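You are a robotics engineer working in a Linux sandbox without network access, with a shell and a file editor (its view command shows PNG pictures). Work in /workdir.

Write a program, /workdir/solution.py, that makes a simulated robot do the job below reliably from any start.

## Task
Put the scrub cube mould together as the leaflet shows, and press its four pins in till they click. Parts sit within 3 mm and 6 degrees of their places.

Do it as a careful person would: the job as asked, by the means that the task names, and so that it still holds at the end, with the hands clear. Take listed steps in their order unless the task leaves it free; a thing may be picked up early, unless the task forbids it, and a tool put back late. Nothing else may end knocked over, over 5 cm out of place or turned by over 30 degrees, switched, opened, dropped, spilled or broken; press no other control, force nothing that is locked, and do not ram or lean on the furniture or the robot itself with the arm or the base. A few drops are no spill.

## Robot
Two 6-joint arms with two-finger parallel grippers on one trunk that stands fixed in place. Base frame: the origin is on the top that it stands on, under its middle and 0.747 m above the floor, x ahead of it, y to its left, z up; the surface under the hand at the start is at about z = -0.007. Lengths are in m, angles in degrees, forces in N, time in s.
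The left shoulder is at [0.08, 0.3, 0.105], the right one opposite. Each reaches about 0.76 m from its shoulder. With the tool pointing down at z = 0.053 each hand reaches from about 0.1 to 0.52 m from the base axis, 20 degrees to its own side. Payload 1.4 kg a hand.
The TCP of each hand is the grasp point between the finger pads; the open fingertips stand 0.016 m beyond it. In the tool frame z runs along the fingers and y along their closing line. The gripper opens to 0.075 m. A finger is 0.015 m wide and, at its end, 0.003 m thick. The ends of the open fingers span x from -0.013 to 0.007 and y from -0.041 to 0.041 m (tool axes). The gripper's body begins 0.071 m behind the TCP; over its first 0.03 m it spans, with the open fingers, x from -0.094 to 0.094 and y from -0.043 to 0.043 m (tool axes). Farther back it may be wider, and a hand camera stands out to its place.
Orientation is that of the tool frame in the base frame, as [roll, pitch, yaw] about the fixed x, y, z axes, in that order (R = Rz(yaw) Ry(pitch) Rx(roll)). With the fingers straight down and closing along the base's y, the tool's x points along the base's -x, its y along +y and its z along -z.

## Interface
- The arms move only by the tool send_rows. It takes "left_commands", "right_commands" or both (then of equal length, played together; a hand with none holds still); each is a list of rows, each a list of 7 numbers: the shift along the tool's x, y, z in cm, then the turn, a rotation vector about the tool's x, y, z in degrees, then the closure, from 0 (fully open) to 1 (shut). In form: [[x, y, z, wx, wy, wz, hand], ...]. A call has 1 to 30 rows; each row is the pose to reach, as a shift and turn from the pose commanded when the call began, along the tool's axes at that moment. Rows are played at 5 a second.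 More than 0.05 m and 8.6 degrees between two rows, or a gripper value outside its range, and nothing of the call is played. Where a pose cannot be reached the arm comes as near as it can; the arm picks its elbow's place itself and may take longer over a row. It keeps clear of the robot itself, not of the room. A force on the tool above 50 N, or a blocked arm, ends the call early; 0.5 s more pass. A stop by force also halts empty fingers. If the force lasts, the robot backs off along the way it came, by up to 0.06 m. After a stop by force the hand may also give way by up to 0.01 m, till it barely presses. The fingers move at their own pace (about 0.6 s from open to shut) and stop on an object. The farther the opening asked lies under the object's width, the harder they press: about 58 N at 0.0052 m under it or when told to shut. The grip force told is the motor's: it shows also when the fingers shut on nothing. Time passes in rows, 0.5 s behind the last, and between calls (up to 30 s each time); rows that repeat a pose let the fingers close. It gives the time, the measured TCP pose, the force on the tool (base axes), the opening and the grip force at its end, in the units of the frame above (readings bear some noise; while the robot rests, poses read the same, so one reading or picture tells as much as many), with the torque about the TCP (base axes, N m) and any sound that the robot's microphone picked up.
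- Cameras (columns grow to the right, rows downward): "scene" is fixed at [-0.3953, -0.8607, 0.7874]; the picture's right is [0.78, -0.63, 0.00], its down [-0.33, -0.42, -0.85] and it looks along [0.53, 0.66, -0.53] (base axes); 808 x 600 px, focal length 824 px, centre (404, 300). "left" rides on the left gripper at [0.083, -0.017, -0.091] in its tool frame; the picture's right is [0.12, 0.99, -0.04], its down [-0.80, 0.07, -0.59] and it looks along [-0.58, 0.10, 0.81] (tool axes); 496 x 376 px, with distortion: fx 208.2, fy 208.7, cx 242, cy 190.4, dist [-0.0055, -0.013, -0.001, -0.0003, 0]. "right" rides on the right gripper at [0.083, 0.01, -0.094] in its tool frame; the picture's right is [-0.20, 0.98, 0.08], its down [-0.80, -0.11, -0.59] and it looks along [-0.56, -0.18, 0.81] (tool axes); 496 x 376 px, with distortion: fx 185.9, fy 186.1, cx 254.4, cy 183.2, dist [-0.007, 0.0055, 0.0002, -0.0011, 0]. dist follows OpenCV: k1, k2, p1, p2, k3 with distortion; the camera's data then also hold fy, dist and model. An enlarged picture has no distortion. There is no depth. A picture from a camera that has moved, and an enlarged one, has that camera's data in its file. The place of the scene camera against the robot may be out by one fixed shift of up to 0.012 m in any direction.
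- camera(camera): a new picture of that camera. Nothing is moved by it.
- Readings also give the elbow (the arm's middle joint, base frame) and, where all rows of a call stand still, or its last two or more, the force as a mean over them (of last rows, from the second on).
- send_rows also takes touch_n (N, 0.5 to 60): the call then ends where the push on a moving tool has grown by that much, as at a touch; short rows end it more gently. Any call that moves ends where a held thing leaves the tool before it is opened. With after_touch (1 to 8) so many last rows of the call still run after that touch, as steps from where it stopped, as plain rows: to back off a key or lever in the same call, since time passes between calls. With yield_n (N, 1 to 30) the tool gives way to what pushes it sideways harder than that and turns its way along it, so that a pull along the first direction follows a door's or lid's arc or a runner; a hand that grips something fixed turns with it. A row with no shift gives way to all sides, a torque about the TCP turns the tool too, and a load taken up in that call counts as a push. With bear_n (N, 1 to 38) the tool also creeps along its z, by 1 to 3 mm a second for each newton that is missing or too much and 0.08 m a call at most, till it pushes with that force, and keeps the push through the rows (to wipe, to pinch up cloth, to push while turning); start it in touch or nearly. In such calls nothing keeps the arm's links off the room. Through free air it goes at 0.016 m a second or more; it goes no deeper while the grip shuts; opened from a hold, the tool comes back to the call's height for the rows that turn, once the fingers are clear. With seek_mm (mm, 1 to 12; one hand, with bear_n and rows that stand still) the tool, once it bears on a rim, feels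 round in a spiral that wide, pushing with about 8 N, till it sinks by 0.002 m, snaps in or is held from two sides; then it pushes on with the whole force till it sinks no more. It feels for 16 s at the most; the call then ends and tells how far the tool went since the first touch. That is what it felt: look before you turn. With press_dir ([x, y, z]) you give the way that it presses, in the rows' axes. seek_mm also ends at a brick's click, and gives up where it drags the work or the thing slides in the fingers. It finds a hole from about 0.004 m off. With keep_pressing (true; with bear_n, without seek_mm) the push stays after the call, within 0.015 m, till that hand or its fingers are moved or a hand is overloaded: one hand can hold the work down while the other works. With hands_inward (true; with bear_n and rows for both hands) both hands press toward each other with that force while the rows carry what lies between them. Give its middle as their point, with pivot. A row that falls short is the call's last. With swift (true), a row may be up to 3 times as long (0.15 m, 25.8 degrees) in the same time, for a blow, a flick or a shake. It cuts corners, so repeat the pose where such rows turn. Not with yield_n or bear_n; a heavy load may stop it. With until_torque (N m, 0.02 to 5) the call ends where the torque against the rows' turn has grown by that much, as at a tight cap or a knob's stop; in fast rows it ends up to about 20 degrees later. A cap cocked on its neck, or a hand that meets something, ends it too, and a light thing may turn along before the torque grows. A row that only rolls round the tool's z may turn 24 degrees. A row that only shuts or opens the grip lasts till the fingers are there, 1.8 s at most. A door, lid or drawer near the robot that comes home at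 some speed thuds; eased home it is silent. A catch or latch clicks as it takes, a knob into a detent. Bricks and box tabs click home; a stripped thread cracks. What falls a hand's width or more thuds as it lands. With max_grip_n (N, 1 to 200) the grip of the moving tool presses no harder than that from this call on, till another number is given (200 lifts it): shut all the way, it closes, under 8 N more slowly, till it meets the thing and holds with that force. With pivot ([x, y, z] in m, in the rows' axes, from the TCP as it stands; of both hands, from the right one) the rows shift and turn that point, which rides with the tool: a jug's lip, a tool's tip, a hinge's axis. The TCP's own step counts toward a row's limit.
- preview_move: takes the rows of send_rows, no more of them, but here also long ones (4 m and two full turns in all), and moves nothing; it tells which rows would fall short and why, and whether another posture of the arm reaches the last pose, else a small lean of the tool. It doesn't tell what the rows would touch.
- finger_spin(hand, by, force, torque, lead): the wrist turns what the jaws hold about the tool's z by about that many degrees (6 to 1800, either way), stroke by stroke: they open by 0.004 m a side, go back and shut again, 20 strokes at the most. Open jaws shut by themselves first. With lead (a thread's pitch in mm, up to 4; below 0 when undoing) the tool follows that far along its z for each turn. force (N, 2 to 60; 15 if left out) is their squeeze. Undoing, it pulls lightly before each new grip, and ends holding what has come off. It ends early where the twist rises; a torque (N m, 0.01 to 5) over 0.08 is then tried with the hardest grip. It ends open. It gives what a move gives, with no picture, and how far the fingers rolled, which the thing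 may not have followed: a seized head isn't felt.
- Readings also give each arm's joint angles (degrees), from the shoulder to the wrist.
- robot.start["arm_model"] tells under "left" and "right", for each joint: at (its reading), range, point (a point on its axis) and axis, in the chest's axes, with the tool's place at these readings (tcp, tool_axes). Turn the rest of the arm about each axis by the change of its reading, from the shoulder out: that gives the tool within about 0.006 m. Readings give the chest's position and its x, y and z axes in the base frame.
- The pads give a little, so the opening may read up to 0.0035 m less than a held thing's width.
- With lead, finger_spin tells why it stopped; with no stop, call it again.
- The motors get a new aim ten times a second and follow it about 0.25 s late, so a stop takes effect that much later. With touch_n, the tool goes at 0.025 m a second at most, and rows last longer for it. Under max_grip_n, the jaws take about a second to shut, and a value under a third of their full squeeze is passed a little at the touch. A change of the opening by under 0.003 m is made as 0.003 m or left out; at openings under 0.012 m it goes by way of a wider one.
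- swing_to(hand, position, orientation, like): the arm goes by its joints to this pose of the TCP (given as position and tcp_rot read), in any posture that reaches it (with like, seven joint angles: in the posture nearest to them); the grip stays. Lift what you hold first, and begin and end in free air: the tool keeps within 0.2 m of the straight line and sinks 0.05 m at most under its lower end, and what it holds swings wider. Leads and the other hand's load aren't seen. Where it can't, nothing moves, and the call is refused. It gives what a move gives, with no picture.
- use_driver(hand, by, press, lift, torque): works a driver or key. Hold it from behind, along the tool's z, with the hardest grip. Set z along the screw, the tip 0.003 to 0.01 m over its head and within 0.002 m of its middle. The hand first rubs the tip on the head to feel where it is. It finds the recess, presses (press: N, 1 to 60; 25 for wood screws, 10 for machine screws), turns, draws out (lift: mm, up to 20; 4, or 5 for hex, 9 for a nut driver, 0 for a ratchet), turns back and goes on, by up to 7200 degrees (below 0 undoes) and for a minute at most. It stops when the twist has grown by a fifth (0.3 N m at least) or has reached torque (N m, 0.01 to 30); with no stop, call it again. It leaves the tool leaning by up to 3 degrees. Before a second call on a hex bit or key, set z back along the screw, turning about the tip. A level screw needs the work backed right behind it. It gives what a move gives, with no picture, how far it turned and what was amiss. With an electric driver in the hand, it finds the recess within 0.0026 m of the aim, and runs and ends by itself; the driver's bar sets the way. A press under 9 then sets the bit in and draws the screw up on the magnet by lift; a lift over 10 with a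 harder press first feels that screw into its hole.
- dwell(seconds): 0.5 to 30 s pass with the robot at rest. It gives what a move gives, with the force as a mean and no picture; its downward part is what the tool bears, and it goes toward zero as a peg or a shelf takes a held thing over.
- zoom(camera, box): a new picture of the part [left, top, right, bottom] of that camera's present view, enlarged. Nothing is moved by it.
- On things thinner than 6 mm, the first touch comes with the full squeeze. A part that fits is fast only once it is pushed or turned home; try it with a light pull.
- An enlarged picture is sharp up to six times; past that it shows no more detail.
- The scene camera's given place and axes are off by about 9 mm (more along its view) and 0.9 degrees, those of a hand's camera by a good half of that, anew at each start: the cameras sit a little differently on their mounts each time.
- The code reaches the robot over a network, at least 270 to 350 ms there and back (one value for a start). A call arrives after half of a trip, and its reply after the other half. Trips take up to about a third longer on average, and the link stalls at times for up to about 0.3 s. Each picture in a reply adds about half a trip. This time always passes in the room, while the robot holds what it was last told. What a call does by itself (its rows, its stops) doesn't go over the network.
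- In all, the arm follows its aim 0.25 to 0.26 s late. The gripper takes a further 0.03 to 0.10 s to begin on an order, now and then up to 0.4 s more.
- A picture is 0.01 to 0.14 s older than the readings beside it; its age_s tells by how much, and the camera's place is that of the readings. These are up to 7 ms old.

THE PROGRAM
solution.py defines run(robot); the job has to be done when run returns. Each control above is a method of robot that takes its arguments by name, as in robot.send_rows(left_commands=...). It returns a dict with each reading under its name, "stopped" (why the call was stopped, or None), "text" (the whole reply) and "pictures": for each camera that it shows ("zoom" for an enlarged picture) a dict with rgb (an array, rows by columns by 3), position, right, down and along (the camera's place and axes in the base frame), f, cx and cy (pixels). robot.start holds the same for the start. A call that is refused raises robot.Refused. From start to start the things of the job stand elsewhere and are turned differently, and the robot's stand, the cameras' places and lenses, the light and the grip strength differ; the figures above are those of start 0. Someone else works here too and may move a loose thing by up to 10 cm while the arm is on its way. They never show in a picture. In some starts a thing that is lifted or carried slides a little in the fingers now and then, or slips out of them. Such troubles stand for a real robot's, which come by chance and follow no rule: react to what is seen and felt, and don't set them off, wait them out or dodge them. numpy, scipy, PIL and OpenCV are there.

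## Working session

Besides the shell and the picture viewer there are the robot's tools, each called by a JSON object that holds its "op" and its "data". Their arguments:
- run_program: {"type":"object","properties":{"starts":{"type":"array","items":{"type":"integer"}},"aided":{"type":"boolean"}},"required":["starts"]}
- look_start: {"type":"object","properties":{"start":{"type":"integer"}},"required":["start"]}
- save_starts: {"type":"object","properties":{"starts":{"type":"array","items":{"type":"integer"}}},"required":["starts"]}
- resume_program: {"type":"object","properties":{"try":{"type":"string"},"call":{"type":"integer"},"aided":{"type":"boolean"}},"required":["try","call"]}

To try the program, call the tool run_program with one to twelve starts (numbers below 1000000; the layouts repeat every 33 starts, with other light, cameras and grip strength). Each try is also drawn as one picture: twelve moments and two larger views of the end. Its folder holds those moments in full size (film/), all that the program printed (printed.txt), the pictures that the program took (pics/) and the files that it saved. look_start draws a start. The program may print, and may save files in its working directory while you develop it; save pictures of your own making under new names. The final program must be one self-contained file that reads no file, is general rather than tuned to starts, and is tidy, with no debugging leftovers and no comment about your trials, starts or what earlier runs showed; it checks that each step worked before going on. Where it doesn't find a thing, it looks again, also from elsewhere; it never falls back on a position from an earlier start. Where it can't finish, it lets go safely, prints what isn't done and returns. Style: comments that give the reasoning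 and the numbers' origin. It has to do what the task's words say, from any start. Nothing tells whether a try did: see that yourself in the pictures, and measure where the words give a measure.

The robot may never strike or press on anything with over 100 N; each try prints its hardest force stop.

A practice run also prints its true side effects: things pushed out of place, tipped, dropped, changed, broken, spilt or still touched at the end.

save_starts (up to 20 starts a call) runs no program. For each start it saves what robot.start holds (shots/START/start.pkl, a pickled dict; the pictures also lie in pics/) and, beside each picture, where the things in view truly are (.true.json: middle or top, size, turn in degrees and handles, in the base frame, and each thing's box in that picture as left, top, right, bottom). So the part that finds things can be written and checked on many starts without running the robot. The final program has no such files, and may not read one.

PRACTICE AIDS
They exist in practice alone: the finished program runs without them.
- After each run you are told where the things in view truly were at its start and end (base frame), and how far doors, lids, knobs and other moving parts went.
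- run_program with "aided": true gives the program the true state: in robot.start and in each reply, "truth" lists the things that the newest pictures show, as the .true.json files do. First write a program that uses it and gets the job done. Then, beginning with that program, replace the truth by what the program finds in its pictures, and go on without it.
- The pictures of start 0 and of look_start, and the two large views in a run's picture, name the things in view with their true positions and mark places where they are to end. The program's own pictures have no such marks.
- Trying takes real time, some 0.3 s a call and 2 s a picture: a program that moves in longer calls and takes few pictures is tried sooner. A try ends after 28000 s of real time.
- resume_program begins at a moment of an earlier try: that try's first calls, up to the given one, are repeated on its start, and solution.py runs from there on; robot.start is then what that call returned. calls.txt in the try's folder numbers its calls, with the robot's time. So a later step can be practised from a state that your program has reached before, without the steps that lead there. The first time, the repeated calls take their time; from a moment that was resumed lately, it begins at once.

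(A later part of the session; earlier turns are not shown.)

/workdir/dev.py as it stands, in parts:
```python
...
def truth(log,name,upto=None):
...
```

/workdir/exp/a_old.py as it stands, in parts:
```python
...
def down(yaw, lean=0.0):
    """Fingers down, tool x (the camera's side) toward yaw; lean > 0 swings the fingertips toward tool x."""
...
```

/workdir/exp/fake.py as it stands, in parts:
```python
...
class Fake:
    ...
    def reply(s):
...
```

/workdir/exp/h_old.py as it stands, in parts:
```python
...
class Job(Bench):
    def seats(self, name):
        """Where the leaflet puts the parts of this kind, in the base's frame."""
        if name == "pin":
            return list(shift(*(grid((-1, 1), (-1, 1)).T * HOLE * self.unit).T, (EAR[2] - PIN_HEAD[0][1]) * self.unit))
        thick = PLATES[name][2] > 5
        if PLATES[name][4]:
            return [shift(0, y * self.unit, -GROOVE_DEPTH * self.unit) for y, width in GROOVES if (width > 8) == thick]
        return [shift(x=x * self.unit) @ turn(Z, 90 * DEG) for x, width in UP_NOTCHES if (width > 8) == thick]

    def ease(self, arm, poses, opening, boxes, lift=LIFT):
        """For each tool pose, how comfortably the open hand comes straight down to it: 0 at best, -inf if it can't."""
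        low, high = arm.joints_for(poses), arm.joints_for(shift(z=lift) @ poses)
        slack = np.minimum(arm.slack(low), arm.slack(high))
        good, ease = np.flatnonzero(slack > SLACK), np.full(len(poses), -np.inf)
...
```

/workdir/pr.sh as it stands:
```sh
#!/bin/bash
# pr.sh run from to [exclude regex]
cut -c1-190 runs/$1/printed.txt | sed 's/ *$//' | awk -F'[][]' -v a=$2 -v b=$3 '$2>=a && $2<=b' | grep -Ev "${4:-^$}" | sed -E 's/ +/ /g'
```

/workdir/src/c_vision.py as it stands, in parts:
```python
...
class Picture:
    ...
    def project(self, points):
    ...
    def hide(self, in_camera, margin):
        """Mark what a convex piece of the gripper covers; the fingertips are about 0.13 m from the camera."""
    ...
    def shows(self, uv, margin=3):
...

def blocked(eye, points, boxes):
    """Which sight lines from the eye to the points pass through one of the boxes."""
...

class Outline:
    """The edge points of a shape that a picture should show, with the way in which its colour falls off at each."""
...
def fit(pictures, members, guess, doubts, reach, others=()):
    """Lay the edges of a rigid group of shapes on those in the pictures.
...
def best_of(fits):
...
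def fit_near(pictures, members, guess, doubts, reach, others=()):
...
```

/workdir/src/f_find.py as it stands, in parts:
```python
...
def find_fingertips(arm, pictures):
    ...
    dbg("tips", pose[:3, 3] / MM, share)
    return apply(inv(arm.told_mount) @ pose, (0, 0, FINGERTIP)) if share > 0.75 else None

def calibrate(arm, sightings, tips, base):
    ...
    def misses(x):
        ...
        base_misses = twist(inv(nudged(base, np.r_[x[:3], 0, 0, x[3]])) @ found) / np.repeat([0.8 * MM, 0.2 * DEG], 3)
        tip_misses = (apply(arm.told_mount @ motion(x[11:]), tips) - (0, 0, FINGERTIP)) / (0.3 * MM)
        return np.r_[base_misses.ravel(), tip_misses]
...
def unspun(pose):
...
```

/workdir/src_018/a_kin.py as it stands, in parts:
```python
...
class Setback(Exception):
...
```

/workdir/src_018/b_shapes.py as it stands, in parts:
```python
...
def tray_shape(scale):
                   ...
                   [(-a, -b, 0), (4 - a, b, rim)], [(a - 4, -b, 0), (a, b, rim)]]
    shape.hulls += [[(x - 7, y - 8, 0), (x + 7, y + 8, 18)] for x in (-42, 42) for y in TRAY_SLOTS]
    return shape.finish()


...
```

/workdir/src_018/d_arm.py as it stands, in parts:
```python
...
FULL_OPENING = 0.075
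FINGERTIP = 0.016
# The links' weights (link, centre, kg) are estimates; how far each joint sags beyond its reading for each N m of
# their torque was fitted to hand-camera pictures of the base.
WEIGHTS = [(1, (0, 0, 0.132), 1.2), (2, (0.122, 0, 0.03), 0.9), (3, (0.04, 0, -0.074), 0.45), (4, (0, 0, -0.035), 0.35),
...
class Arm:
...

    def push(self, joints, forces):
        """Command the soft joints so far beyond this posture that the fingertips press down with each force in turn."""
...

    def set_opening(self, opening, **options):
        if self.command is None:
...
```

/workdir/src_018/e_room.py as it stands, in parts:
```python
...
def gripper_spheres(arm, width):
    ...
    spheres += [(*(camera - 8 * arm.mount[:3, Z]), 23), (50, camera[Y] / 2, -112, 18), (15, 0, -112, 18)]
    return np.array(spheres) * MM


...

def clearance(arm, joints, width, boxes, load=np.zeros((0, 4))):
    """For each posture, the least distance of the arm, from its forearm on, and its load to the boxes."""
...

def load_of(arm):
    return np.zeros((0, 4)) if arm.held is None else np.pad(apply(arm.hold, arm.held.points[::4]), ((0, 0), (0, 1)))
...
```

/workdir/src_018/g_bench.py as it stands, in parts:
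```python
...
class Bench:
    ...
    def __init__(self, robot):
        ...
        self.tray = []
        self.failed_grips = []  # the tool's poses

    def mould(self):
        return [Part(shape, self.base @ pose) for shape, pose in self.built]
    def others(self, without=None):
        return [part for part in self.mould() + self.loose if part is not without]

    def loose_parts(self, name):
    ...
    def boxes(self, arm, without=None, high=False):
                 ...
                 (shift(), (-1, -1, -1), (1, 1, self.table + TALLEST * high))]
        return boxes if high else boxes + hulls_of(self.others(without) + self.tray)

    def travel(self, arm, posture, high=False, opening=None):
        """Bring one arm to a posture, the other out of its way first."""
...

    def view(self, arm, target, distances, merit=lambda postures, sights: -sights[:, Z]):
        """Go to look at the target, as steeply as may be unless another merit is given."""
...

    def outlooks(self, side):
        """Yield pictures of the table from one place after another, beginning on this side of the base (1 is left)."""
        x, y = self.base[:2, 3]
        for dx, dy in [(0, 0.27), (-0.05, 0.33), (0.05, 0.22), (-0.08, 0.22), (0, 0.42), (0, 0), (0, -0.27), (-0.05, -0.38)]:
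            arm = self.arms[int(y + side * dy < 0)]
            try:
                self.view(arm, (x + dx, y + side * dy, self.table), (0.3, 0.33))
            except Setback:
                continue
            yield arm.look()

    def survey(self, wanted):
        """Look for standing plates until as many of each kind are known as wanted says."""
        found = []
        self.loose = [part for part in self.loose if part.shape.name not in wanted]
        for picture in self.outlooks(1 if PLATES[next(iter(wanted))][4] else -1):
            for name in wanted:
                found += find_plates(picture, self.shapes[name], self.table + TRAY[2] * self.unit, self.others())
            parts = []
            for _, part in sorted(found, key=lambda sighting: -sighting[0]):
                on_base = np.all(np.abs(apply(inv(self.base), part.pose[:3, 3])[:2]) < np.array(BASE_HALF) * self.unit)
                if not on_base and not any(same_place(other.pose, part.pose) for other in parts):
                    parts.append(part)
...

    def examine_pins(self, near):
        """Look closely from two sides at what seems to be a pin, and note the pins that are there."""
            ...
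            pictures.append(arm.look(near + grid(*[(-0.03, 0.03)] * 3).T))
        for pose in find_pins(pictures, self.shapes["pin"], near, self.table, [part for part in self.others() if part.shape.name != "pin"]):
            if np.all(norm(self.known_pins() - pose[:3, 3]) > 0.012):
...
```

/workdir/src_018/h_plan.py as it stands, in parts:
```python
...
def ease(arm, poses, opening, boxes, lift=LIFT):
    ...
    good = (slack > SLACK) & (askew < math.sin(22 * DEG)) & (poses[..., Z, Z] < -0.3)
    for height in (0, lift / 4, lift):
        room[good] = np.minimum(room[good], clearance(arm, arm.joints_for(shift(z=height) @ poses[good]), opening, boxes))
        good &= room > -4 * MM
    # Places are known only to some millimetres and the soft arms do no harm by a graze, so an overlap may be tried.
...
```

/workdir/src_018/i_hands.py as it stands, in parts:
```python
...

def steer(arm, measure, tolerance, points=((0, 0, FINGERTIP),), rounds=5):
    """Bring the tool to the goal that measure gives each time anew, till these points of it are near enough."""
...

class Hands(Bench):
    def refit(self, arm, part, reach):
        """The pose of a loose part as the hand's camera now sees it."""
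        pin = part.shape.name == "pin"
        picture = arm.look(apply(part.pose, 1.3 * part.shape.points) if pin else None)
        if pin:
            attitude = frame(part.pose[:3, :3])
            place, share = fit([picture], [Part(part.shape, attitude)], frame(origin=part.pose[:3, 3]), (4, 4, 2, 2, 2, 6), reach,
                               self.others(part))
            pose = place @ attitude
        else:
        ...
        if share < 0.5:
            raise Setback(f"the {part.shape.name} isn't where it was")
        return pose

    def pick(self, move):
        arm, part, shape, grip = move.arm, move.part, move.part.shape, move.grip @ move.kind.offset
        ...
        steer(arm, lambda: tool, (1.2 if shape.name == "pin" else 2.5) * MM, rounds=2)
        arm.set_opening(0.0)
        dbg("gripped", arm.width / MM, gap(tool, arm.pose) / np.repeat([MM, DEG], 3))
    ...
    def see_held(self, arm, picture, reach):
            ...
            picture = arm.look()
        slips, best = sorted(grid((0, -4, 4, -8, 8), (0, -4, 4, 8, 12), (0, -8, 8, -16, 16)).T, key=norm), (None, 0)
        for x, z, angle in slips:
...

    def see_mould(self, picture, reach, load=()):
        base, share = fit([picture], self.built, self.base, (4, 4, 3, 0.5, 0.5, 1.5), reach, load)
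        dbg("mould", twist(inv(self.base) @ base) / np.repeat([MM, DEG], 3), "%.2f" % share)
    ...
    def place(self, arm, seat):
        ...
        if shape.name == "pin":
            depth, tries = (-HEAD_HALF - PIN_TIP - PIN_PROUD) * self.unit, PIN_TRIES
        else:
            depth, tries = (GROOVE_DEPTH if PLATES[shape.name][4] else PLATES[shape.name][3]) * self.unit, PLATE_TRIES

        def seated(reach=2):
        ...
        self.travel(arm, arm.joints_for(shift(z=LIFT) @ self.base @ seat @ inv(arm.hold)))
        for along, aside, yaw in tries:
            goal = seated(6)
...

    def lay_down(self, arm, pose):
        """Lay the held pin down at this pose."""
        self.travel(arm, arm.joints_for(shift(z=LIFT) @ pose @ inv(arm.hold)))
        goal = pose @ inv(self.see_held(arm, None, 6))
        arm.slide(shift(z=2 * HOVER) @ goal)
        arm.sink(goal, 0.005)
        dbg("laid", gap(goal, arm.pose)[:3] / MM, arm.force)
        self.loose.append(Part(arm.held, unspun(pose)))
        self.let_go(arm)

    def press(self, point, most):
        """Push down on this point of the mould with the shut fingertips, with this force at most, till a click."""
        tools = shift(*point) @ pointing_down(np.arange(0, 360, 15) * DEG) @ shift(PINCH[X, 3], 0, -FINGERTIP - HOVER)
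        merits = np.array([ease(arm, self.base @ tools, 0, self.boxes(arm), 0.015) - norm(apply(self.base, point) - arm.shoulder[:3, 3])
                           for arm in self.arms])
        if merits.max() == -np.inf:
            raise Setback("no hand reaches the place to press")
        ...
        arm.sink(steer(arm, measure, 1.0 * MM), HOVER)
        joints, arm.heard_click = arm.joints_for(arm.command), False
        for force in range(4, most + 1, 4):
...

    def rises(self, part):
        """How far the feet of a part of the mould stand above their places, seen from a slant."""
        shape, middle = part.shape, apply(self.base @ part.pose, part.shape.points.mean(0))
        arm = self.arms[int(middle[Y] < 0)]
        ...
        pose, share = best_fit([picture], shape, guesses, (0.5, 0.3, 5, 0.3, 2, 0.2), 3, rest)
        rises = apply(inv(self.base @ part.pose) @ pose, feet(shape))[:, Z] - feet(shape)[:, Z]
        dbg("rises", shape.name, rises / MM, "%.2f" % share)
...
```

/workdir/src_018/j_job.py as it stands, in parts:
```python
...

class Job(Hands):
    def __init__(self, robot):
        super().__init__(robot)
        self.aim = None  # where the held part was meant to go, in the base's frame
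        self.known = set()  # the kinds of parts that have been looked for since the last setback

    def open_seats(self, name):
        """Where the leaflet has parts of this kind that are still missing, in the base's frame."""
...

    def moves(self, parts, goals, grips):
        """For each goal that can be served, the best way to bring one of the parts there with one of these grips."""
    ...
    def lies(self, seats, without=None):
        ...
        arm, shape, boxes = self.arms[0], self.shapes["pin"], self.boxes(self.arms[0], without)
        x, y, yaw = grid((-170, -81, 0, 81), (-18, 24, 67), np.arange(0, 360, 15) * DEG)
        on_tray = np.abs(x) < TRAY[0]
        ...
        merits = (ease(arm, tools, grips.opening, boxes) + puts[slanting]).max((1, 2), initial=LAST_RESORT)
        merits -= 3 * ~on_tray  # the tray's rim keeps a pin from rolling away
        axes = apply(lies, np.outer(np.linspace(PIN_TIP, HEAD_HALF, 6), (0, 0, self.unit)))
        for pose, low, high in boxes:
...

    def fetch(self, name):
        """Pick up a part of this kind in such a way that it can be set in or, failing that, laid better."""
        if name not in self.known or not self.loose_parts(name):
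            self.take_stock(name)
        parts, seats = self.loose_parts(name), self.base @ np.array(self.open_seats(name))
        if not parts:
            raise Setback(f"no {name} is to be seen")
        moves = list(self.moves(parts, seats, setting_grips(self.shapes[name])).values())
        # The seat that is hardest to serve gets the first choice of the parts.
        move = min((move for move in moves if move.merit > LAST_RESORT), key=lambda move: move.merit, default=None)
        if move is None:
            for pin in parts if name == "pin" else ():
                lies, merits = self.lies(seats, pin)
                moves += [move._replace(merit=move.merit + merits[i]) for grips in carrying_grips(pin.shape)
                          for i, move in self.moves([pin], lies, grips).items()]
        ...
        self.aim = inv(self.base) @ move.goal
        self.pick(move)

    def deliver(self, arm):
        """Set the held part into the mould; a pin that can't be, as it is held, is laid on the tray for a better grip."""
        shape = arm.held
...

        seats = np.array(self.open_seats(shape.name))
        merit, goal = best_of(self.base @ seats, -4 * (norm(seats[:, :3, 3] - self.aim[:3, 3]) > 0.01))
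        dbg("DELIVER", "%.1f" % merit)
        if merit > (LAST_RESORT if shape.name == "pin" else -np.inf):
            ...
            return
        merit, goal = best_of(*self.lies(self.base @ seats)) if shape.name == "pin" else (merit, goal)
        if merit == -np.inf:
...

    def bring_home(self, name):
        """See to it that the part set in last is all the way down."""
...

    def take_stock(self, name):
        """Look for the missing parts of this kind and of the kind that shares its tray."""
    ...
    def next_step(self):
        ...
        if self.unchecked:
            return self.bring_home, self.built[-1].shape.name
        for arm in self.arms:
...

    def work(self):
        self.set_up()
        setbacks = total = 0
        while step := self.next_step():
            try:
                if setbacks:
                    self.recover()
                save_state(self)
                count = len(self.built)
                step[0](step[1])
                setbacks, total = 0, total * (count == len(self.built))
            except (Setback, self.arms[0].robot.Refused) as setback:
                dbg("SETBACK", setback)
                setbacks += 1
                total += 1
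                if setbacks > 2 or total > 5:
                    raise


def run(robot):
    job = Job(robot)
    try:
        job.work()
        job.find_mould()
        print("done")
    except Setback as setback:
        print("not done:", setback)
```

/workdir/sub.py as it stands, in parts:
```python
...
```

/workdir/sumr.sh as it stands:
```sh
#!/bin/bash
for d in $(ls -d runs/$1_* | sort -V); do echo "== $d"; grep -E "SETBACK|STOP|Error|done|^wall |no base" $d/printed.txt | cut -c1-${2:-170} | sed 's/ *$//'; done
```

View /workdir/v/show.png

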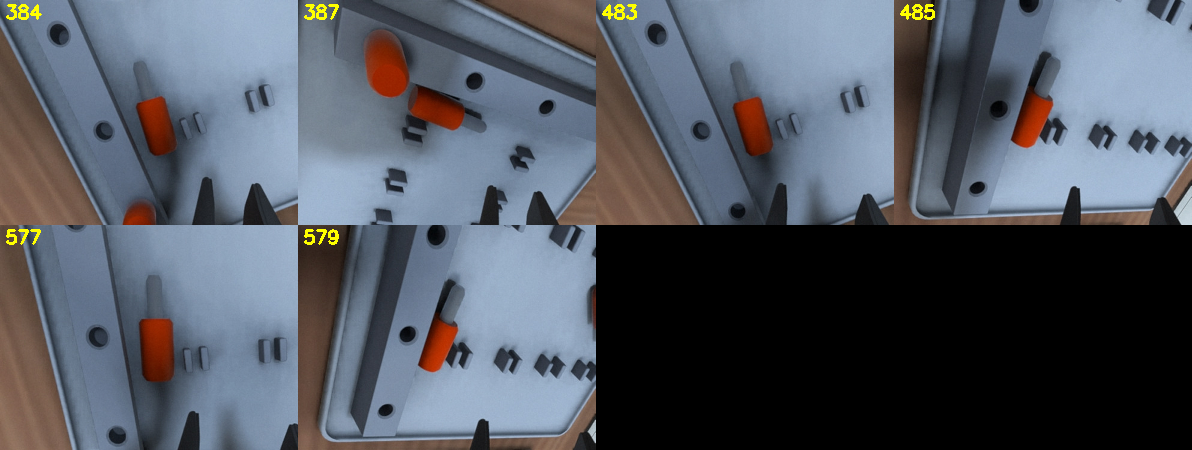

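```bash
cd /workdir && cat > /tmp/e2.py <<'EOF'
import sys; sys.path.insert(0,'.')
from sub import *
sub('b','''for x in (-42, 42) for y in TRAY_SLOTS]
''','''for x in (-42, 42) for y in TRAY_SLOTS]
    shape.boxes = shape.hulls[1:2]
''')
between('c','def blocked(','class Outline','''def blocked(eyes, points, boxes):
    """Which sight lines to the points, from one eye or from one each, pass through one of the boxes."""
    rays, eyes = points - eyes, np.reshape(eyes, (-1, 1, 3))
    rays = np.where(np.abs(rays) < 1e-9, 1e-9, rays)[:, None]
    a, b = (boxes[:, 0] + 0.2 * MM - eyes) / rays, (boxes[:, 1] - 0.2 * MM - eyes) / rays
    enter, leave = np.minimum(a, b).max(2), np.maximum(a, b).min(2)
    return np.any((enter < leave) & (enter < 1) & (leave > 0), 1)


''')
between('d','    def push(','    def set_opening(','''    def push(self, command, forces):
        """Command the soft joints so far beyond this pose that the fingertips press down with each force in turn."""
        joints = self.joints_for(command)
        lead = self.torques(joints, [(6, TIPS, (0, 0, -1))]) / STIFFNESS
        self.play(self.pose_at(np.clip(joints + np.outer(forces, lead), *(self.limits + (DEG, -DEG)).T)))

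    def tips_under(self, force):
        """Where the fingertips are while they press down with this force, under which the joints give unread."""
        return apply(self.pose_at(self.joints + SAG * self.torques(self.joints, [(6, TIPS, (0, 0, force))])), TIPS)

''')
sub('d','FINGERTIP = 0.016\n','FINGERTIP = 0.016\nTIPS = (0, 0, FINGERTIP)\n')
sub('f','apply(inv(arm.told_mount) @ pose, (0, 0, FINGERTIP))','apply(inv(arm.told_mount) @ pose, TIPS)')
sub('f','tips) - (0, 0, FINGERTIP))','tips) - TIPS)')
sub('e','''    return np.array(spheres) * MM
''','''    spheres = np.array(spheres) * MM
    # The fingertips are steered to their place; the rest is the less sure the farther it lies, by the tool's tilt of 2 degrees.
    spheres[:, 3] += 0.04 * norm(spheres[:, :3] - TIPS)
    return spheres
''')
between('e','def clearance(','def load_of(','''def room_round(centres, radii, boxes):
    """For each row of spheres, its least distance to the boxes."""
    distances = np.full(centres.shape[:-1], FAR)
    radii = np.broadcast_to(radii, distances.shape)
    bottoms = centres[..., Z] - radii - FAR
    for pose, low, high in boxes:
        near = bottoms < apply(pose, grid(*zip(low, high)).T)[:, Z].max()
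        local = apply(inv(pose), centres[near])
        beyond = np.maximum(low - local, local - high)
        signed = norm(np.maximum(beyond, 0)) + np.minimum(beyond.max(1), 0)
        distances[near] = np.minimum(distances[near], signed - radii[near])
    return distances.min(-1, initial=FAR)


def room_for_hand(arm, poses, width, boxes):
    spheres = gripper_spheres(arm, width)
    return room_round(apply(poses, spheres[:, :3]), spheres[:, 3], boxes)


def clearance(arm, joints, width, boxes, load=np.zeros((0, 4))):
    """For each posture, the least distance of the arm, from its forearm on, and its load to the boxes and the upper arm."""
    rooms = []
    # The robot refuses a posture in which the arm would meet itself by its readings, whatever the truth.
    for posture in (joints - arm.joint_errors, joints):
        centres, radii = arm_spheres(arm, posture, width, load)
        rooms += [(norm(centres[:, 5:] - centres[:, k, None]) - radii[5:] - radii[k]).min(1) for k in range(5)]
    return np.min([*rooms, room_round(centres[:, 5:], radii[5:], boxes)], 0)


''')
between('h','    for height in (0, lift / 4, lift):','        good &= room','''    # Just above the grip, so that the nearness of the floor to the fingertips doesn't hide that of other things.
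    for height, width in ((2.5 * MM, opening), (2.5 * MM, max(opening - GAPE, 0)), (lift / 4, opening), (lift, opening)):
        room[good] = np.minimum(room[good], clearance(arm, arm.joints_for(shift(z=height) @ poses[good]), width, boxes))
''')
# bench
sub('g','''        self.failed_grips = []  # the tool's poses
''','''        self.failed_grips = []  # the tool's poses
        self.random = np.random.default_rng(0)
''')
sub('g','''self.mould() + self.loose if part is not without]
''','''self.mould() + self.loose + self.tray if part is not without]

    def on_base(self, part):
        return np.all(np.abs(apply(inv(self.base), part.pose[:3, 3])[:2]) < np.array(BASE_HALF) * self.unit)
''')
sub('g','hulls_of(self.others(without) + self.tray)','hulls_of(self.others(without))')
between('g','    def travel(','    def view(','''    def park(self, arm):
        if np.abs(arm.joints - PARKED).max() > 10 * DEG:
            arm.follow(route(arm, PARKED, self.boxes(arm) + self.boxes(arm, high=True)[-1:]))

    def travel(self, arm, posture, high=False, opening=None):
        """Bring one arm to a posture, the other out of its way first."""
        if opening is not None:
            arm.opening = opening
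        self.park(self.arms[arm is self.arms[0]])
        arm.follow(route(arm, posture, self.boxes(arm) + self.boxes(arm, high=high)[-1:]))

''')
between('g','    def outlooks(','    def survey(','''    def outlooks(self, side):
        """Yield pictures of the table from one place after another, beginning on this side of the base (1 is left)."""
        spots = grid(np.arange(0.05, TABLE[1][X], 0.03), np.arange(TABLE[0][Y], TABLE[1][Y], 0.03), [self.table]).T
        # The trays stand about 0.27 m beside the base. A place grows less likely each time that a picture shows it.
        odds = np.exp(-norm(spots[:, :2] - self.base[:2, 3] - (0, side * 0.27)) / 0.15)
        for _ in range(16):
            target = spots[odds.argmax()] + self.random.normal(size=3) * (0.01, 0.01, 0)
            odds[norm(spots - target) < 0.06] /= 3
            arm = self.arms[int(target[Y] < 0)]
            try:
                self.view(arm, target, (0.3, 0.33))
            except Setback:
                continue
            picture = arm.look()
            odds[picture.shows(picture.project(spots), 25) & (norm(spots - picture.pose[:3, 3]) < 0.43)] /= 5
            yield picture

''')
sub('g','''                on_base = np.all(np.abs(apply(inv(self.base), part.pose[:3, 3])[:2]) < np.array(BASE_HALF) * self.unit)
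                if not on_base and not any(''','''                if not self.on_base(part) and not any(''')
between('g','    def examine_pins(','        for pose in find_pins(','''    def hidden_share(self, arm, points, sights):
        """For each direction of sight, the share of the points that known things hide."""
        eyes, ends = (points - 0.1 * sights[:, None]).reshape(-1, 3), np.tile(points, (len(sights), 1))
        hidden = [blocked(apply(inv(pose), eyes), apply(inv(pose), ends), np.array([box])) for pose, *box in self.boxes(arm)]
        return np.any(hidden, 0).reshape(len(sights), -1).mean(1)

    def examine_pins(self, near):
        """Look closely from two sides at what seems to be a pin, and note the pins that are there."""
        arm, pictures = self.arms[int(near[Y] < 0)], []
        patch = grid(*(near[:2, None] + np.linspace(-0.012, 0.012, 4)), [self.table + 0.012]).T

        def merit(postures, sights):
            apart = sum(np.arccos(np.clip(sights @ unit(near - picture.pose[:3, 3]), math.cos(40 * DEG), 1)) for picture in pictures)
            return apart - sights[:, Z] - self.hidden_share(arm, patch, sights)

        for _ in range(2):
            self.view(arm, near, (0.2, 0.24, 0.28), merit)
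            pictures.append(arm.look(near + grid(*[(-0.03, 0.03)] * 3).T))
''')
EOF
python3 /tmp/e2.py && python3 exp/h7.py 018_start20:427:l 018_start20:507:l 018_start20:524:l 018_start20:541:l
```

```text
018_start20:427:l je [-0.  -0.4 -0.5 -2.5 -0.6  1.1] mount [ 81.8 -24.1 -87.8] told [ 75.3 -21.6 -92.2] w 24
    true [-49.3 -22.1 144.5  43.4  75.2   6.6] 2.3 own 0 sphere 119 [ 86.7 -25.6 -93.9] cam in shoulder [ 75.8 -57.1  -1.8]
    read [-49.3 -21.9 144.6  45.7  75.7   5.4] -4.5 own 0 sphere 119 [ 86.7 -25.6 -93.9] cam in shoulder [ 68.2 -54.1   0.1]
018_start20:507:l je [-0.  -0.4 -0.5 -2.5 -0.6  1.1] mount [ 81.8 -24.1 -87.8] told [ 75.3 -21.6 -92.2] w 17
    true [ -7.2 -37.9 143.6  73.3 103.9  87.6] 5.5 own 0 sphere 16 [ -6.  28. -77.] cam in shoulder [ 131.8 -104.1   19.6]
    read [ -7.2 -37.6 143.7  75.8 104.7  86.5] -1.8 own 0 sphere 16 [ -6.  28. -77.] cam in shoulder [ 121.2 -103.    16.2]
018_start20:524:l je [-0.  -0.4 -0.5 -2.5 -0.6  1.1] mount [ 81.8 -24.1 -87.8] told [ 75.3 -21.6 -92.2] w 17
    true [ -17.3  -36.2  145.3   74.2   70.2 -102. ] 1.8 own 0 sphere 11 [-30. -28. -77.] cam in shoulder [106.8  93.9  -1.6]
    read [ -17.3  -35.8  145.4   76.7   70.7 -103.1] -4.4 own 0 sphere 11 [-30. -28. -77.] cam in shoulder [100.5  94.8  -1.5]
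018_start20:541:l je [-0.  -0.4 -0.5 -2.5 -0.6  1.1] mount [ 81.8 -24.1 -87.8] told [ 75.3 -21.6 -92.2] w 17
    true [-43.7 -24.2 144.5  68.5  79.7  50.6] 6.1 own 0 sphere 16 [ -6.  28. -77.] cam in shoulder [  73.2 -124.8   48.8]
    read [-43.7 -23.9 144.6  71.1  80.2  49.5] -0.5 own 0 sphere 16 [ -6.  28. -77.] cam in shoulder [  65.1 -123.    51. ]
```

```bash
cd /workdir && cat > /tmp/e3.py <<'EOF'
import sys; sys.path.insert(0,'.')
from sub import *
sub('e','''    for posture in (joints - arm.joint_errors, joints):
''','''    for posture, margin in ((joints - arm.joint_errors, 3 * MM), (joints, 0)):
''')
sub('e','- radii[5:] - radii[k]).min(1) for k','- radii[5:]).min(1) - radii[k] - margin for k')
sub('i','points=((0, 0, FINGERTIP),)','points=(TIPS,)')
sub('i','''            place, share = fit([picture], [Part(part.shape, attitude)], frame(origin=part.pose[:3, 3]), (4, 4, 2, 2, 2, 6), reach,
                               self.others(part))
''','''            place, share = fit_near([picture], [Part(part.shape, attitude)], frame(origin=part.pose[:3, 3]),
                                    (4, 4, 1.5, 0.7, 0.7, 6), reach, self.others(part))
''')
between('i','    def pick(','        arm.set_opening(0.0)','''    def straddle(self, arm, part, grip):
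        """Bring the open fingers down round a loose part, from high above it. Gives the pose meant for the tool."""
        tool = self.refit(arm, part, 7) @ grip
        overs = shift(z=np.arange(0, LIFT, MM))
        over = overs[max(np.flatnonzero(room_for_hand(arm, overs @ tool, 0, hulls_of([part])) < HOVER + 2 * MM))]
        # Beside a wall, the hand comes down well away from it, so as not to land on its top, and then goes up to it.
        across = unit(tool[:3, Y] * (1, 1, 0))
        sides = frame(origin=np.outer((-HOVER, HOVER), across)) @ over @ tool
        away = np.diff(np.minimum(room_for_hand(arm, sides, arm.opening, self.boxes(arm, part)), HOVER))[0] / 2
        for aside in (0, 0, 1.5 * MM, -1.5 * MM):
            arm.slide(frame(origin=away * across) @ over @ tool)
            tool = self.refit(arm, part, 2) @ grip
            aim = frame(origin=(aside - away / 4) * across) @ tool
            steer(arm, lambda: over @ aim, (0.9 if part.shape.name == "pin" else 1.2) * MM)
            arm.sink(aim, 2.5 * MM)
            miss = apply(arm.pose, TIPS) - apply(aim, TIPS)
            dbg("straddle", "over %.0f away %.1f" % (over[Z, 3] / MM, away / MM), miss / MM, arm.force)
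            if miss[Z] < 5 * MM and norm(miss) < 9 * MM:
                steer(arm, lambda: aim, (1.2 if part.shape.name == "pin" else 2.5) * MM, rounds=2)
                return tool
        raise Setback(f"the fingers have met something beside the {part.shape.name}")

    def pick(self, move):
        arm, part, shape, grip = move.arm, move.part, move.part.shape, move.grip @ move.kind.offset
        dbg("MOVE", shape.name, move.arm.hand, "%.1f" % move.merit, move.part.pose[:3, 3] / MM, "lean", round(math.acos(min(1, -move.grip[Z, Z])) / DEG), "w", round(move.kind.width / MM), twist(move.kind.offset)[[1, 5]] / (MM, DEG), (inv(self.base) @ move.goal)[:3, 3] / MM)
        self.move = move
        self.failed_grips.append(part.pose @ grip)
        self.travel(arm, arm.joints_for(shift(z=LIFT) @ part.pose @ grip), opening=move.kind.opening)
        tool = self.straddle(arm, part, grip)
''')
sub('i','''        """The pose of a loose part as the hand's camera now sees it."""''','''        """Note and give the pose of a loose part as the hand's camera now sees it."""''')
sub('i','''isn't where it was")
        return pose
''','''isn't where it was")
        part.pose[:] = pose
        return pose
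''')
sub('i','''class Hands(Bench):
''','''class Hands(Bench):
    def __init__(self, robot):
        super().__init__(robot)
        self.move = None  # the last one begun

''')
between('i','        slips, best = sorted(','    def see_mould(','''        members = [Part(shape, arm.hold)]
        # The camera looks along the pads, so the grip tells the part's tilt better than a picture, unless it has slid.
        pose, share = fit([picture], members, arm.pose, (2, 0.3, 2, 0.2, 3 if shape.name == "pin" else 1, 0.3), reach, self.mould())
        slid = None, 0
        for x, z, angle in sorted(grid((0, -4, 4, -8, 8), (0, -4, 4, 8, 12), (0, -8, 8, -16, 16)).T, key=norm):
            guess = arm.pose @ shift(x * MM, 0, z * MM) @ turn(Y, angle * DEG)
            slid = best_of([slid, fit([picture], members, guess, (3, 0.3, 3, 0.2, 4, 0.3), reach, self.mould())])
            if max(share, slid[1]) > 0.68:
                break
        dbg("held", twist(inv(arm.pose) @ pose) / np.repeat([MM, DEG], 3), "%.2f" % share)
        if max(share, slid[1]) < 0.45:
            raise Setback(f"the {shape.name} can't be made out between the fingers")
        if slid[1] < share + 0.04:
            return inv(arm.pose) @ pose @ arm.hold
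        slip = twist(inv(arm.pose) @ slid[0])
        dbg("slid", slip / np.repeat([MM, DEG], 3), "%.2f" % slid[1])
        seen, arm.hold = motion(slip) @ arm.hold, motion(slip * IN_PADS) @ arm.hold
        return seen

''')
sub('i','base, share = fit([picture], self.built, self.base, (4, 4, 3','base, share = fit_near([picture], self.built, self.base, (4, 4, 3')
between('i','        for along, aside, yaw in tries:','    def lay_down(','''        self.forget_clicks()
        drift = 0
        for forth, aside, yaw in np.array(tries) * (MM, MM, DEG):
            goal = seated(6)
            across = unit(goal[:3, Y] * (1, 1, 0))
            along = np.cross(across, (0, 0, 1))
            over = np.r_[(forth - drift) * along + aside * across + (0, 0, depth + HOVER), 0, 0, yaw]
            arm.slide(shift(z=2 * MM) @ nudged(goal, over))
            goal = steer(arm, lambda: nudged(seated(), over), 0.75 * MM, apply(arm.hold, ends))
            # 7 mm too far makes the soft arm push with about 3 N.
            arm.sink(goal, depth + HOVER + 0.007)
            # Little is seen of a part that is in, so the hold measured before is the truer one.
            hold, goal = arm.hold, seated(3)
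            misses = apply(arm.pose @ arm.hold, ends) - apply(goal @ arm.hold, ends)
            dbg("   at", (misses @ np.c_[along, across, (0, 0, 1)]).ravel() / MM, arm.force)
            if self.clicked() or misses[:, Z].max() < min(0.6 * depth, 0.012) and norm(misses[:, :2].mean(0)) < 4.5 * MM:
                self.built.append(Part(shape, seat))
                self.unchecked = True
                self.let_go(arm)
                return
            # The arm doesn't go quite straight down, and will stray in the same way the next time.
            drift += np.clip((misses.mean(0) @ along - forth) / 2, -play, play)
            arm.hold = hold
            arm.slide(shift(z=depth + 2 * HOVER - misses[:, Z].min()) @ arm.pose)
        raise Setback(f"the {shape.name} doesn't go in")

    def clicked(self):
        return any(arm.heard_click for arm in self.arms)

    def forget_clicks(self):
        for arm in self.arms:
            arm.heard_click = False

''')
sub('i','''            depth, tries = (-HEAD_HALF - PIN_TIP - PIN_PROUD) * self.unit, PIN_TRIES
''','''            depth, tries, play = (-HEAD_HALF - PIN_TIP - PIN_PROUD) * self.unit, PIN_TRIES, 2.5 * MM
''')
sub('i','''            depth, tries = (GROOVE_DEPTH if PLATES[shape.name][4] else PLATES[shape.name][3]) * self.unit, PLATE_TRIES
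''','''            depth, tries, play = GROOVE_DEPTH * self.unit if PLATES[shape.name][4] else shape.height, PLATE_TRIES, 1 * MM
''')
between('i','    def lay_down(',"        tools = shift(*point)",'''    def lay_down(self, arm, pose):
        """Put the held part down at this pose."""
        self.travel(arm, arm.joints_for(shift(z=LIFT) @ pose @ inv(arm.hold)))
        goal = pose @ inv(arm.hold)
        with contextlib.suppress(Setback):
            goal = pose @ inv(self.see_held(arm, None, 6))
        check_grip(arm)
        arm.slide(shift(z=2 * HOVER) @ goal)
        arm.sink(goal, 0.005)
        dbg("laid", gap(goal, arm.pose)[:3] / MM, arm.force)
        self.loose.append(Part(arm.held, unspun(pose) if arm.held.name == "pin" else pose))
        self.let_go(arm)

    def press(self, point, most):
        """Push down on this point of the mould with the shut fingertips, with this force at most, till a click."""
''')
between('i','        joints, arm.heard_click = ','    def rises(','''        rest = arm.command.copy()
        for force in range(4, most + 1, 4):
            arm.push(rest, (force - 2, force))
            off = arm.tips_under(0.8 * force) - apply(self.base @ tool, TIPS)
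            dbg("push", force, off / MM, arm.force, arm.reply.get("heard"))
            # Farther off than this, the fingertips are about to slide off the pin, or there is none.
            if self.clicked() or norm(off[:2]) > 0.007 or off[Z] < -HOVER - 0.016:
                break
            # The load bends the arm aside, and the fingertips would tip the pin over with them.
            rest[:3, 3] = *(rest[:2, 3] - 1.5 * off[:2]), arm.reading[Z, 3]
        arm.play(straight(arm.command, arm.reading, 0.012, 4 * DEG))
        self.withdraw(arm)

''')
between('i','    def rises(','        shape, middle =','''    def inspect(self, part):
        """The pose of a part of the mould in the frame of its seat, seen from a slant; None if it isn't there."""
''')
between('i','        rises = apply(inv(self.base @ part.pose) @ pose',None,'''        dbg("rises", shape.name, (apply(inv(self.base @ part.pose) @ pose, feet(shape)) - feet(shape))[:, Z] / MM, "%.2f" % share)
        return inv(self.base @ part.pose) @ pose if share > 0.5 else None
''')
EOF
python3 /tmp/e3.py; grep -h " rises " runs/018*/printed.txt | awk '{print $3, $NF}' | sort | awk '{a[$1]=a[$1]" "$2}END{for(k in a)print k,a[k]}'; ./pr.sh 018_start6 500 577 'steer|push' | tail -22
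```

```text
side  0.81 0.81 0.82 0.82 0.83 0.83 0.83 0.83 0.83 0.84 0.85 0.85 0.87 0.87 0.88 0.90
end  0.75 0.78 0.78 0.78 0.79 0.79 0.81 0.82 0.83 0.83 0.84 0.84 0.85 0.85
cross  0.70 0.72 0.74 0.75 0.80 0.81 0.83 0.88 0.88 0.88 0.88 0.88 0.89 0.90 0.90 0.90 0.91 0.91 0.91 0.91 0.92
long  0.86 0.86 0.87 0.87 0.87 0.87 0.88 0.89 0.90 0.90 0.91 0.91 0.91 0.91 0.92 0.93 0.95
pin  0.24 0.26 0.41 0.80 0.83 0.85 0.85 0.87 0.87 0.87 0.89 0.90 0.91 0.91 0.92 0.93 0.94 0.94 0.94 0.95 0.95
[528] rises pin [3.15] 0.41
[528] SETBACK the pin isn't to be seen in its place
[535] plate cross divider [273.94 -24.8 10.13] 10.1 score 1.00 share 0.96
[535] plate cross divider [267.74 13. 9.72] 10.0 score 1.00 share 0.73
[535] plate cross divider [281.39 -61.52 9.27] 10.2 score 1.00 share 0.76
[535] find mould [-1.29 1.85 0.57 0.51 0.25 0.39] [0.83 0.83 0.14 0.16 0.83 0.45 0.46]
[540] mould [ 3.83 0.16 0.18 -0.18 -0.66 -0.57] 0.91
[542] mould [ 0.18 0.24 -0.03 -0.13 -0.09 -0.06] 0.92
[544] mould [ 0.5 -0.48 0.07 0.1 -0.02 -0.07] 0.91
[552] mould [-0.62 0.91 0.44 0.21 0.12 0.17] 0.83
[552] rises pin [-0.42] 0.24
[552] SETBACK the pin isn't to be seen in its place
[559] plate cross divider [281.48 -61.45 9.95] 10.1 score 1.00 share 0.75
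[559] plate cross divider [273.58 -24.8 11.34] 10.1 score 1.00 share 0.98
[559] plate cross divider [268.44 12.78 10.58] 10.0 score 1.00 share 0.66
[559] find mould [-1.4 3.57 -0.68 0.63 -0.02 0.52] [0.84 0.84 0.14 0.17 0.47 0.83 0.46]
[564] mould [ 3.8 -0.1 0.06 -0.38 -0.62 -0.66] 0.91
[566] mould [-0.2 0.42 0.2 -0.01 -0.1 0.07] 0.92
[568] mould [ 0.11 0.18 -0.03 0.01 0.01 0.07] 0.91
[576] mould [-0. 0.45 0.29 0.17 0.11 0.09] 0.83
[576] rises pin [-13.22] 0.26
[576] SETBACK the pin isn't to be seen in its place
```

```bash
cd /workdir && grep -h " push " runs/018_start{13,2,27}/printed.txt | sed -E 's/ +/ /g' | cut -c1-90 | head -60
```

```text
[377] push 4 [-1.19 -1.36 -4.42] [0.3 0.8 4.2] None
[378] push 8 [-2.45 -3.11 -7.25] [ 0.3 -0.6 7.3] None
[379] push 12 [-2.96 -4.7 -8.36] [-0.2 0.5 10.5] None
[380] push 16 [-5.11 -7.34 -9.91] [ 1. 0.4 14.1] None
[396] push 4 [-2.79 -1.23 -6.47] [-2.7 -2.1 1.9] None
[397] push 8 [-2.89 -3.14 -6.87] [4.3 3.7 8.4] None
[398] push 12 [-7.45 -5.66 -8.63] [-6. -2.3 7.7] None
[418] push 4 [ 0.2 0.05 -6.31] [3.5 2.2 4.9] None
[419] push 8 [ 0.59 -1.11 -7.16] [2.9 2.6 8.6] None
[420] push 12 [ 0.37 -1.6 -8.37] [-0.2 1.7 9.8] None
[421] push 16 [-0.12 -0.65 -9.88] [-0.7 -1. 12.1] None
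[422] push 20 [ 0.43 -1.02 -14.29] [ 0.9 1.9 15.4] snap
[576] push 4 [ 0.25 1.31 -4.99] [-2.5 0.9 0.7] None
[577] push 8 [ 0.64 1.74 -6.83] [-1.9 0.7 6.2] None
[578] push 12 [ 0.98 2.53 -8.21] [ 1.7 -0.5 10.4] None
[579] push 16 [ 0.8 2.84 -11.34] [ 1.4 -0.5 13.9] None
[580] push 20 [ 0.57 2.59 -13.72] [-1.5 -0.1 14.4] snap
[639] push 4 [ 0.07 0.79 -5.02] [-0.3 -0.3 3.3] None
[640] push 8 [-1.25 0.76 -5.76] [1.1 1.3 5.8] None
[641] push 12 [-1.66 0.88 -6.45] [ 0.1 0.2 10.1] None
[642] push 16 [-2.48 1.11 -7.52] [ 0.4 -0.2 12.6] None
[643] push 20 [-1.98 2.17 -8.87] [-1.3 1. 15.2] None
[644] push 24 [ -2.83 2.21 -12.65] [ 0.7 -1.7 17.9] snap
[460] push 4 [ 0.79 0.31 -3.29] [2.6 1.9 4.6] None
[461] push 8 [ 0.74 -1.22 -7.38] [-1.7 1.1 8.1] None
[462] push 12 [ 0.16 -1.35 -8.06] [ 1.1 1.2 11.1] None
[463] push 16 [-0.71 -1.92 -9.74] [-0.6 0. 13.7] None
[464] push 20 [ -2.35 -2.47 -14.6 ] [-0.2 0.3 15.2] snap
[371] push 4 [ 1.11 -0.73 0.81] [1.7 1.6 7.7] None
[372] push 8 [ 0.51 -1.75 -5.46] [-2.5 -1.7 5.4] None
[373] push 12 [ 0.82 -0.86 -6.58] [-2.9 -3.5 9.3] None
[374] push 16 [ 1.12 -1.06 -7.69] [ 1.7 1.9 15.3] None
[375] push 20 [ 1.25 -1.58 -8.58] [-5.2 -3.2 15.3] None
[376] push 24 [ 2.2 -1.51 -13.89] [-0.7 0.5 17.7] snap
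[421] push 4 [-2.53 -0.64 2.74] [-0.2 -0.5 5.9] None
[422] push 8 [-1.89 0.81 -3.6 ] [ 0.1 -0.6 6.4] None
[423] push 12 [-0.11 0.31 -3.82] [ 1.8 -1.2 11.1] None
[424] push 16 [ 0.95 0.46 -4.99] [-0.2 0.6 13.9] None
[425] push 20 [ 1.26 -0.77 -6.01] [-2.7 1.5 16.2] None
[426] push 24 [ 0.78 0.23 -11.65] [-1. -0.2 20. ] snap
[481] push 4 [-2.85 1.05 -3.56] [ 0.9 -0.7 2.8] None
[482] push 8 [-3. 0.22 -4.14] [-0.6 -4.3 6.1] None
[483] push 12 [-4.06 -0.99 -5.52] [ 0.8 0.4 10.9] None
[484] push 16 [-4.29 -2.14 -6.5 ] [ 1.4 1.2 15. ] None
[485] push 20 [-4.8 -2.19 -7.8 ] [ 1. -0.5 18.4] None
[486] push 24 [-4.29 -3.27 -8.98] [-1.6 -2.2 20.8] None
[487] push 28 [ -6.08 -4.71 -13.04] [-0.5 -0.8 21. ] snap
```

```bash
cd /workdir && cat > /tmp/e4.py <<'EOF'
import sys; sys.path.insert(0,'.')
from sub import *
sub('i','@ pose if share > 0.5 else None','@ pose if share > 0.55 else None')
sub('j','''        self.aim = None  # where the held part was meant to go, in the base's frame
''','')
sub('j','grid((-170, -81, 0, 81), (-18, 24, 67)','grid((-178, -81, 0, 81), (-18, 24, 67)')
sub('j','''        merits -= 3 * ~on_tray  # the tray's rim keeps a pin from rolling away
''','')
between('j','    def fetch(','        moves = list(','''    def fetch(self, name):
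        if name not in self.known or not self.loose_parts(name):
            self.take_stock(name)
        parts = self.loose_parts(name)
        if not parts:
            raise Setback(f"no {name} is to be seen")
        # What has been left on the mould is in the way of the rest.
        self.take_one([part for part in parts if self.on_base(part)] or parts)

    def take_one(self, parts):
        """Pick up one of these like parts in such a way that it can be set in or, failing that, laid better."""
        name = parts[0].shape.name
        seats = self.base @ np.array(self.open_seats(name))
''')
between('j','        dbg("MOVE"','        self.pick(move)','')
sub('j','is laid on the tray for a better grip','is laid down for a better grip')
sub('j','''        seats = np.array(self.open_seats(shape.name))
        merit, goal = best_of(self.base @ seats, -4 * (norm(seats[:, :3, 3] - self.aim[:3, 3]) > 0.01))
''','''        seats = self.base @ np.array(self.open_seats(shape.name))
        merit, goal = best_of(seats, -4 * (norm(seats[:, :3, 3] - self.move.goal[:3, 3]) > 0.015))
''')
sub('j','self.lies(self.base @ seats)','self.lies(seats)')
s=open('src/j_job.py').read().replace('best_of(','easiest_goal('); open('src/j_job.py','w').write(s)
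between('j','    def bring_home(','    def take_stock(','''    def bring_home(self, part):
        """See to it that the part set in last is all the way down."""
        pin = part.shape.name == "pin"
        if pin and not self.clicked():
            # Push fits take up to 32 N, and a quarter of the commanded force is lost to the joints' friction.
            self.press(apply(part.pose, (0, 0, HEAD_HALF * self.unit)), 48)
        seen = self.inspect(part)
        if seen is None and not self.clicked():
            self.built, self.unchecked = self.built[:-1], False
            raise Setback(f"the {part.shape.name} isn't to be seen in its place")
        if pin:
            if seen is not None and seen[Z, 3] + PIN_PROUD * self.unit > (4 if self.clicked() else 1.5) * MM:
                self.forget_clicks()
                raise Setback("the pin hasn't gone home")
            part.pose[Z, 3] -= PIN_PROUD * self.unit
        elif apply(seen, feet(part.shape))[:, Z].max() > 3 * MM:
            # The plates fit loosely, so one that stands proud rests on something: it has to come out again.
            proud = Part(part.shape, self.base @ self.built.pop().pose @ seen)
            self.loose.append(proud)
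            try:
                self.take_one([proud])
            finally:
                self.forget(proud)
                self.unchecked = all(arm.held is None for arm in self.arms)
                self.built += [part] * self.unchecked
        self.unchecked = False

''')
sub('j','return self.bring_home, self.built[-1].shape.name','return self.bring_home, self.built[-1]')
between('j','    def work(',None,'''    def work(self):
        """Take step after step, and give up after too many without a further part going home."""
        self.set_up()
        patience, setback = PATIENCE, None
        while patience > 0:
            try:
                if setback:
                    self.recover()
                save_state(self)
                step, home = self.next_step(), len(self.built) - self.unchecked
                if step is None:
                    return
                step[0](step[1])
                patience, setback = PATIENCE if len(self.built) - self.unchecked > home else patience - 1, None
            except (Setback, self.arms[0].robot.Refused) as error:
                dbg("SETBACK", error)
                patience, setback = patience - 3, error
        raise Setback(setback or "the part is handled again and again to no end")

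    def leave(self):
        """Put back what is still held, and take the hands away."""
        for arm in self.arms:
            if arm.held is not None:
                try:
                    self.lay_down(arm, self.move.part.pose)
                except Setback as setback:
                    print("The part in hand couldn't be put back:", setback)
        for arm in self.arms:
            with contextlib.suppress(Setback):
                self.park(arm)

    def missing(self):
        home = [part.shape.name for part in self.built[:len(self.built) - self.unchecked]]
        counts = {name: len(self.seats(name)) - home.count(name) for name in [*PLATES, "pin"]}
        return ", ".join(f"{count} x {name}" for name, count in counts.items() if count)


def run(robot):
    job = Job(robot)
    try:
        job.work()
        print("Done: the mould is together and its four pins are home.")
    except (Setback, robot.Refused) as setback:
        print(f"Not done, as {setback}. Not in place: {job.missing()}.")
    job.leave()
''')
between('j','    def open_seats(','    def moves(','''    def seats(self, name):
        """Where the leaflet has the parts of this kind, in the base's frame."""
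        if name == "pin":
            return shift(*(grid((-1, 1), (-1, 1)).T * HOLE * self.unit).T, (EAR[2] + HEAD_HALF + PIN_PROUD) * self.unit)
        if PLATES[name][4]:
            return [shift(0, y * self.unit, -GROOVE_DEPTH * self.unit) for y, width in GROOVES if 0 < width - PLATES[name][2] < 2]
        return [shift(x=x * self.unit) @ turn(Z, 90 * DEG) for x, width in UP_NOTCHES if 0 < width - PLATES[name][2] < 2]

    def open_seats(self, name):
        taken = [part.pose for part in self.built if part.shape.name == name]
        return [seat for seat in self.seats(name) if all(norm(seat[:2, 3] - pose[:2, 3]) > 0.01 for pose in taken)]

''')
sub('j','''class Job(Hands):''','''PATIENCE = 24  # steps spent on one part; one that fails counts for three


class Job(Hands):''')
EOF
python3 /tmp/e4.py; sed -i 's/job.rises=lambda p:np.array(\[-.01\]); job.bring_home(.pin.)/job.inspect=lambda p:S.shift(z=-.01); job.forget_clicks(); job.bring_home(job.built[-1])/' exp/fake.py; sed -i 's/"SETBACK|STOP|Error|done|/"SETBACK|STOP|Error|[Dd]one|slid |/' sumr.sh
./build.sh src/[a-y]_*.py && time python3 exp/fake.py 1 | cut -c1-120
```

```text
MOVE side wall left -0.5 [347. 263.   2.] lean 10 w 9 [0. 0.] [ 0.  58.9 -9.3]
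MOVE side wall left -0.0 [387. 259.   2.] lean 0 w 9 [0. 0.] [ -0.  -58.9  -9.3]
MOVE long divider left -0.0 [267. 272.   2.] lean 0 w 4 [0. 0.] [ -0.  -18.7  -9.3]
MOVE long divider left -0.0 [307. 267.   2.] lean 0 w 4 [0. 0.] [-0.  18.7 -9.3]
MOVE end wall right -2.6 [ 304. -226.    2.] lean 20 w 9 [0. 0.] [-77.6   0.    0. ]
MOVE end wall right -2.6 [ 348. -235.    2.] lean 20 w 9 [0. 0.] [77.6  0.   0. ]
MOVE cross divider right -2.6 [ 224. -211.    2.] lean 20 w 4 [0. 0.] [37.4 -0.   0. ]
MOVE cross divider right -2.6 [ 264. -219.    2.] lean 20 w 4 [0. 0.] [-37.4   0.    0. ]
MOVE cross divider right -3.2 [ 185. -203.    2.] lean 0 w 4 [0. 0.] [0. 0. 0.]
MOVE pin left -1.5 [215.  207.   38.2] lean 30 w 17 [0. 0.] [77.6 82.2 33.1]
MOVE pin left -14.0 [177.  255.9   5. ] lean 75 w 7 [0. 0.] [-422.6   16.2   -8.3]
MOVE pin left -8.0 [336.  435.7   5.4] lean 58 w 17 [0. 0.] [ 77.6 -82.2  33.1]
MOVE pin left -40.2 [205.3 318.7  14.3] lean 75 w 17 [3. 0.] [-422.6   16.2   -8.3]
MOVE pin left -6.9 [336.  435.7   5.4] lean 58 w 17 [0. 0.] [-77.6  82.2  33.1]
1 calls 203 rows 1608
52s
real	0m52.659s
user	1m8.403s
sys	0m0.894s
```

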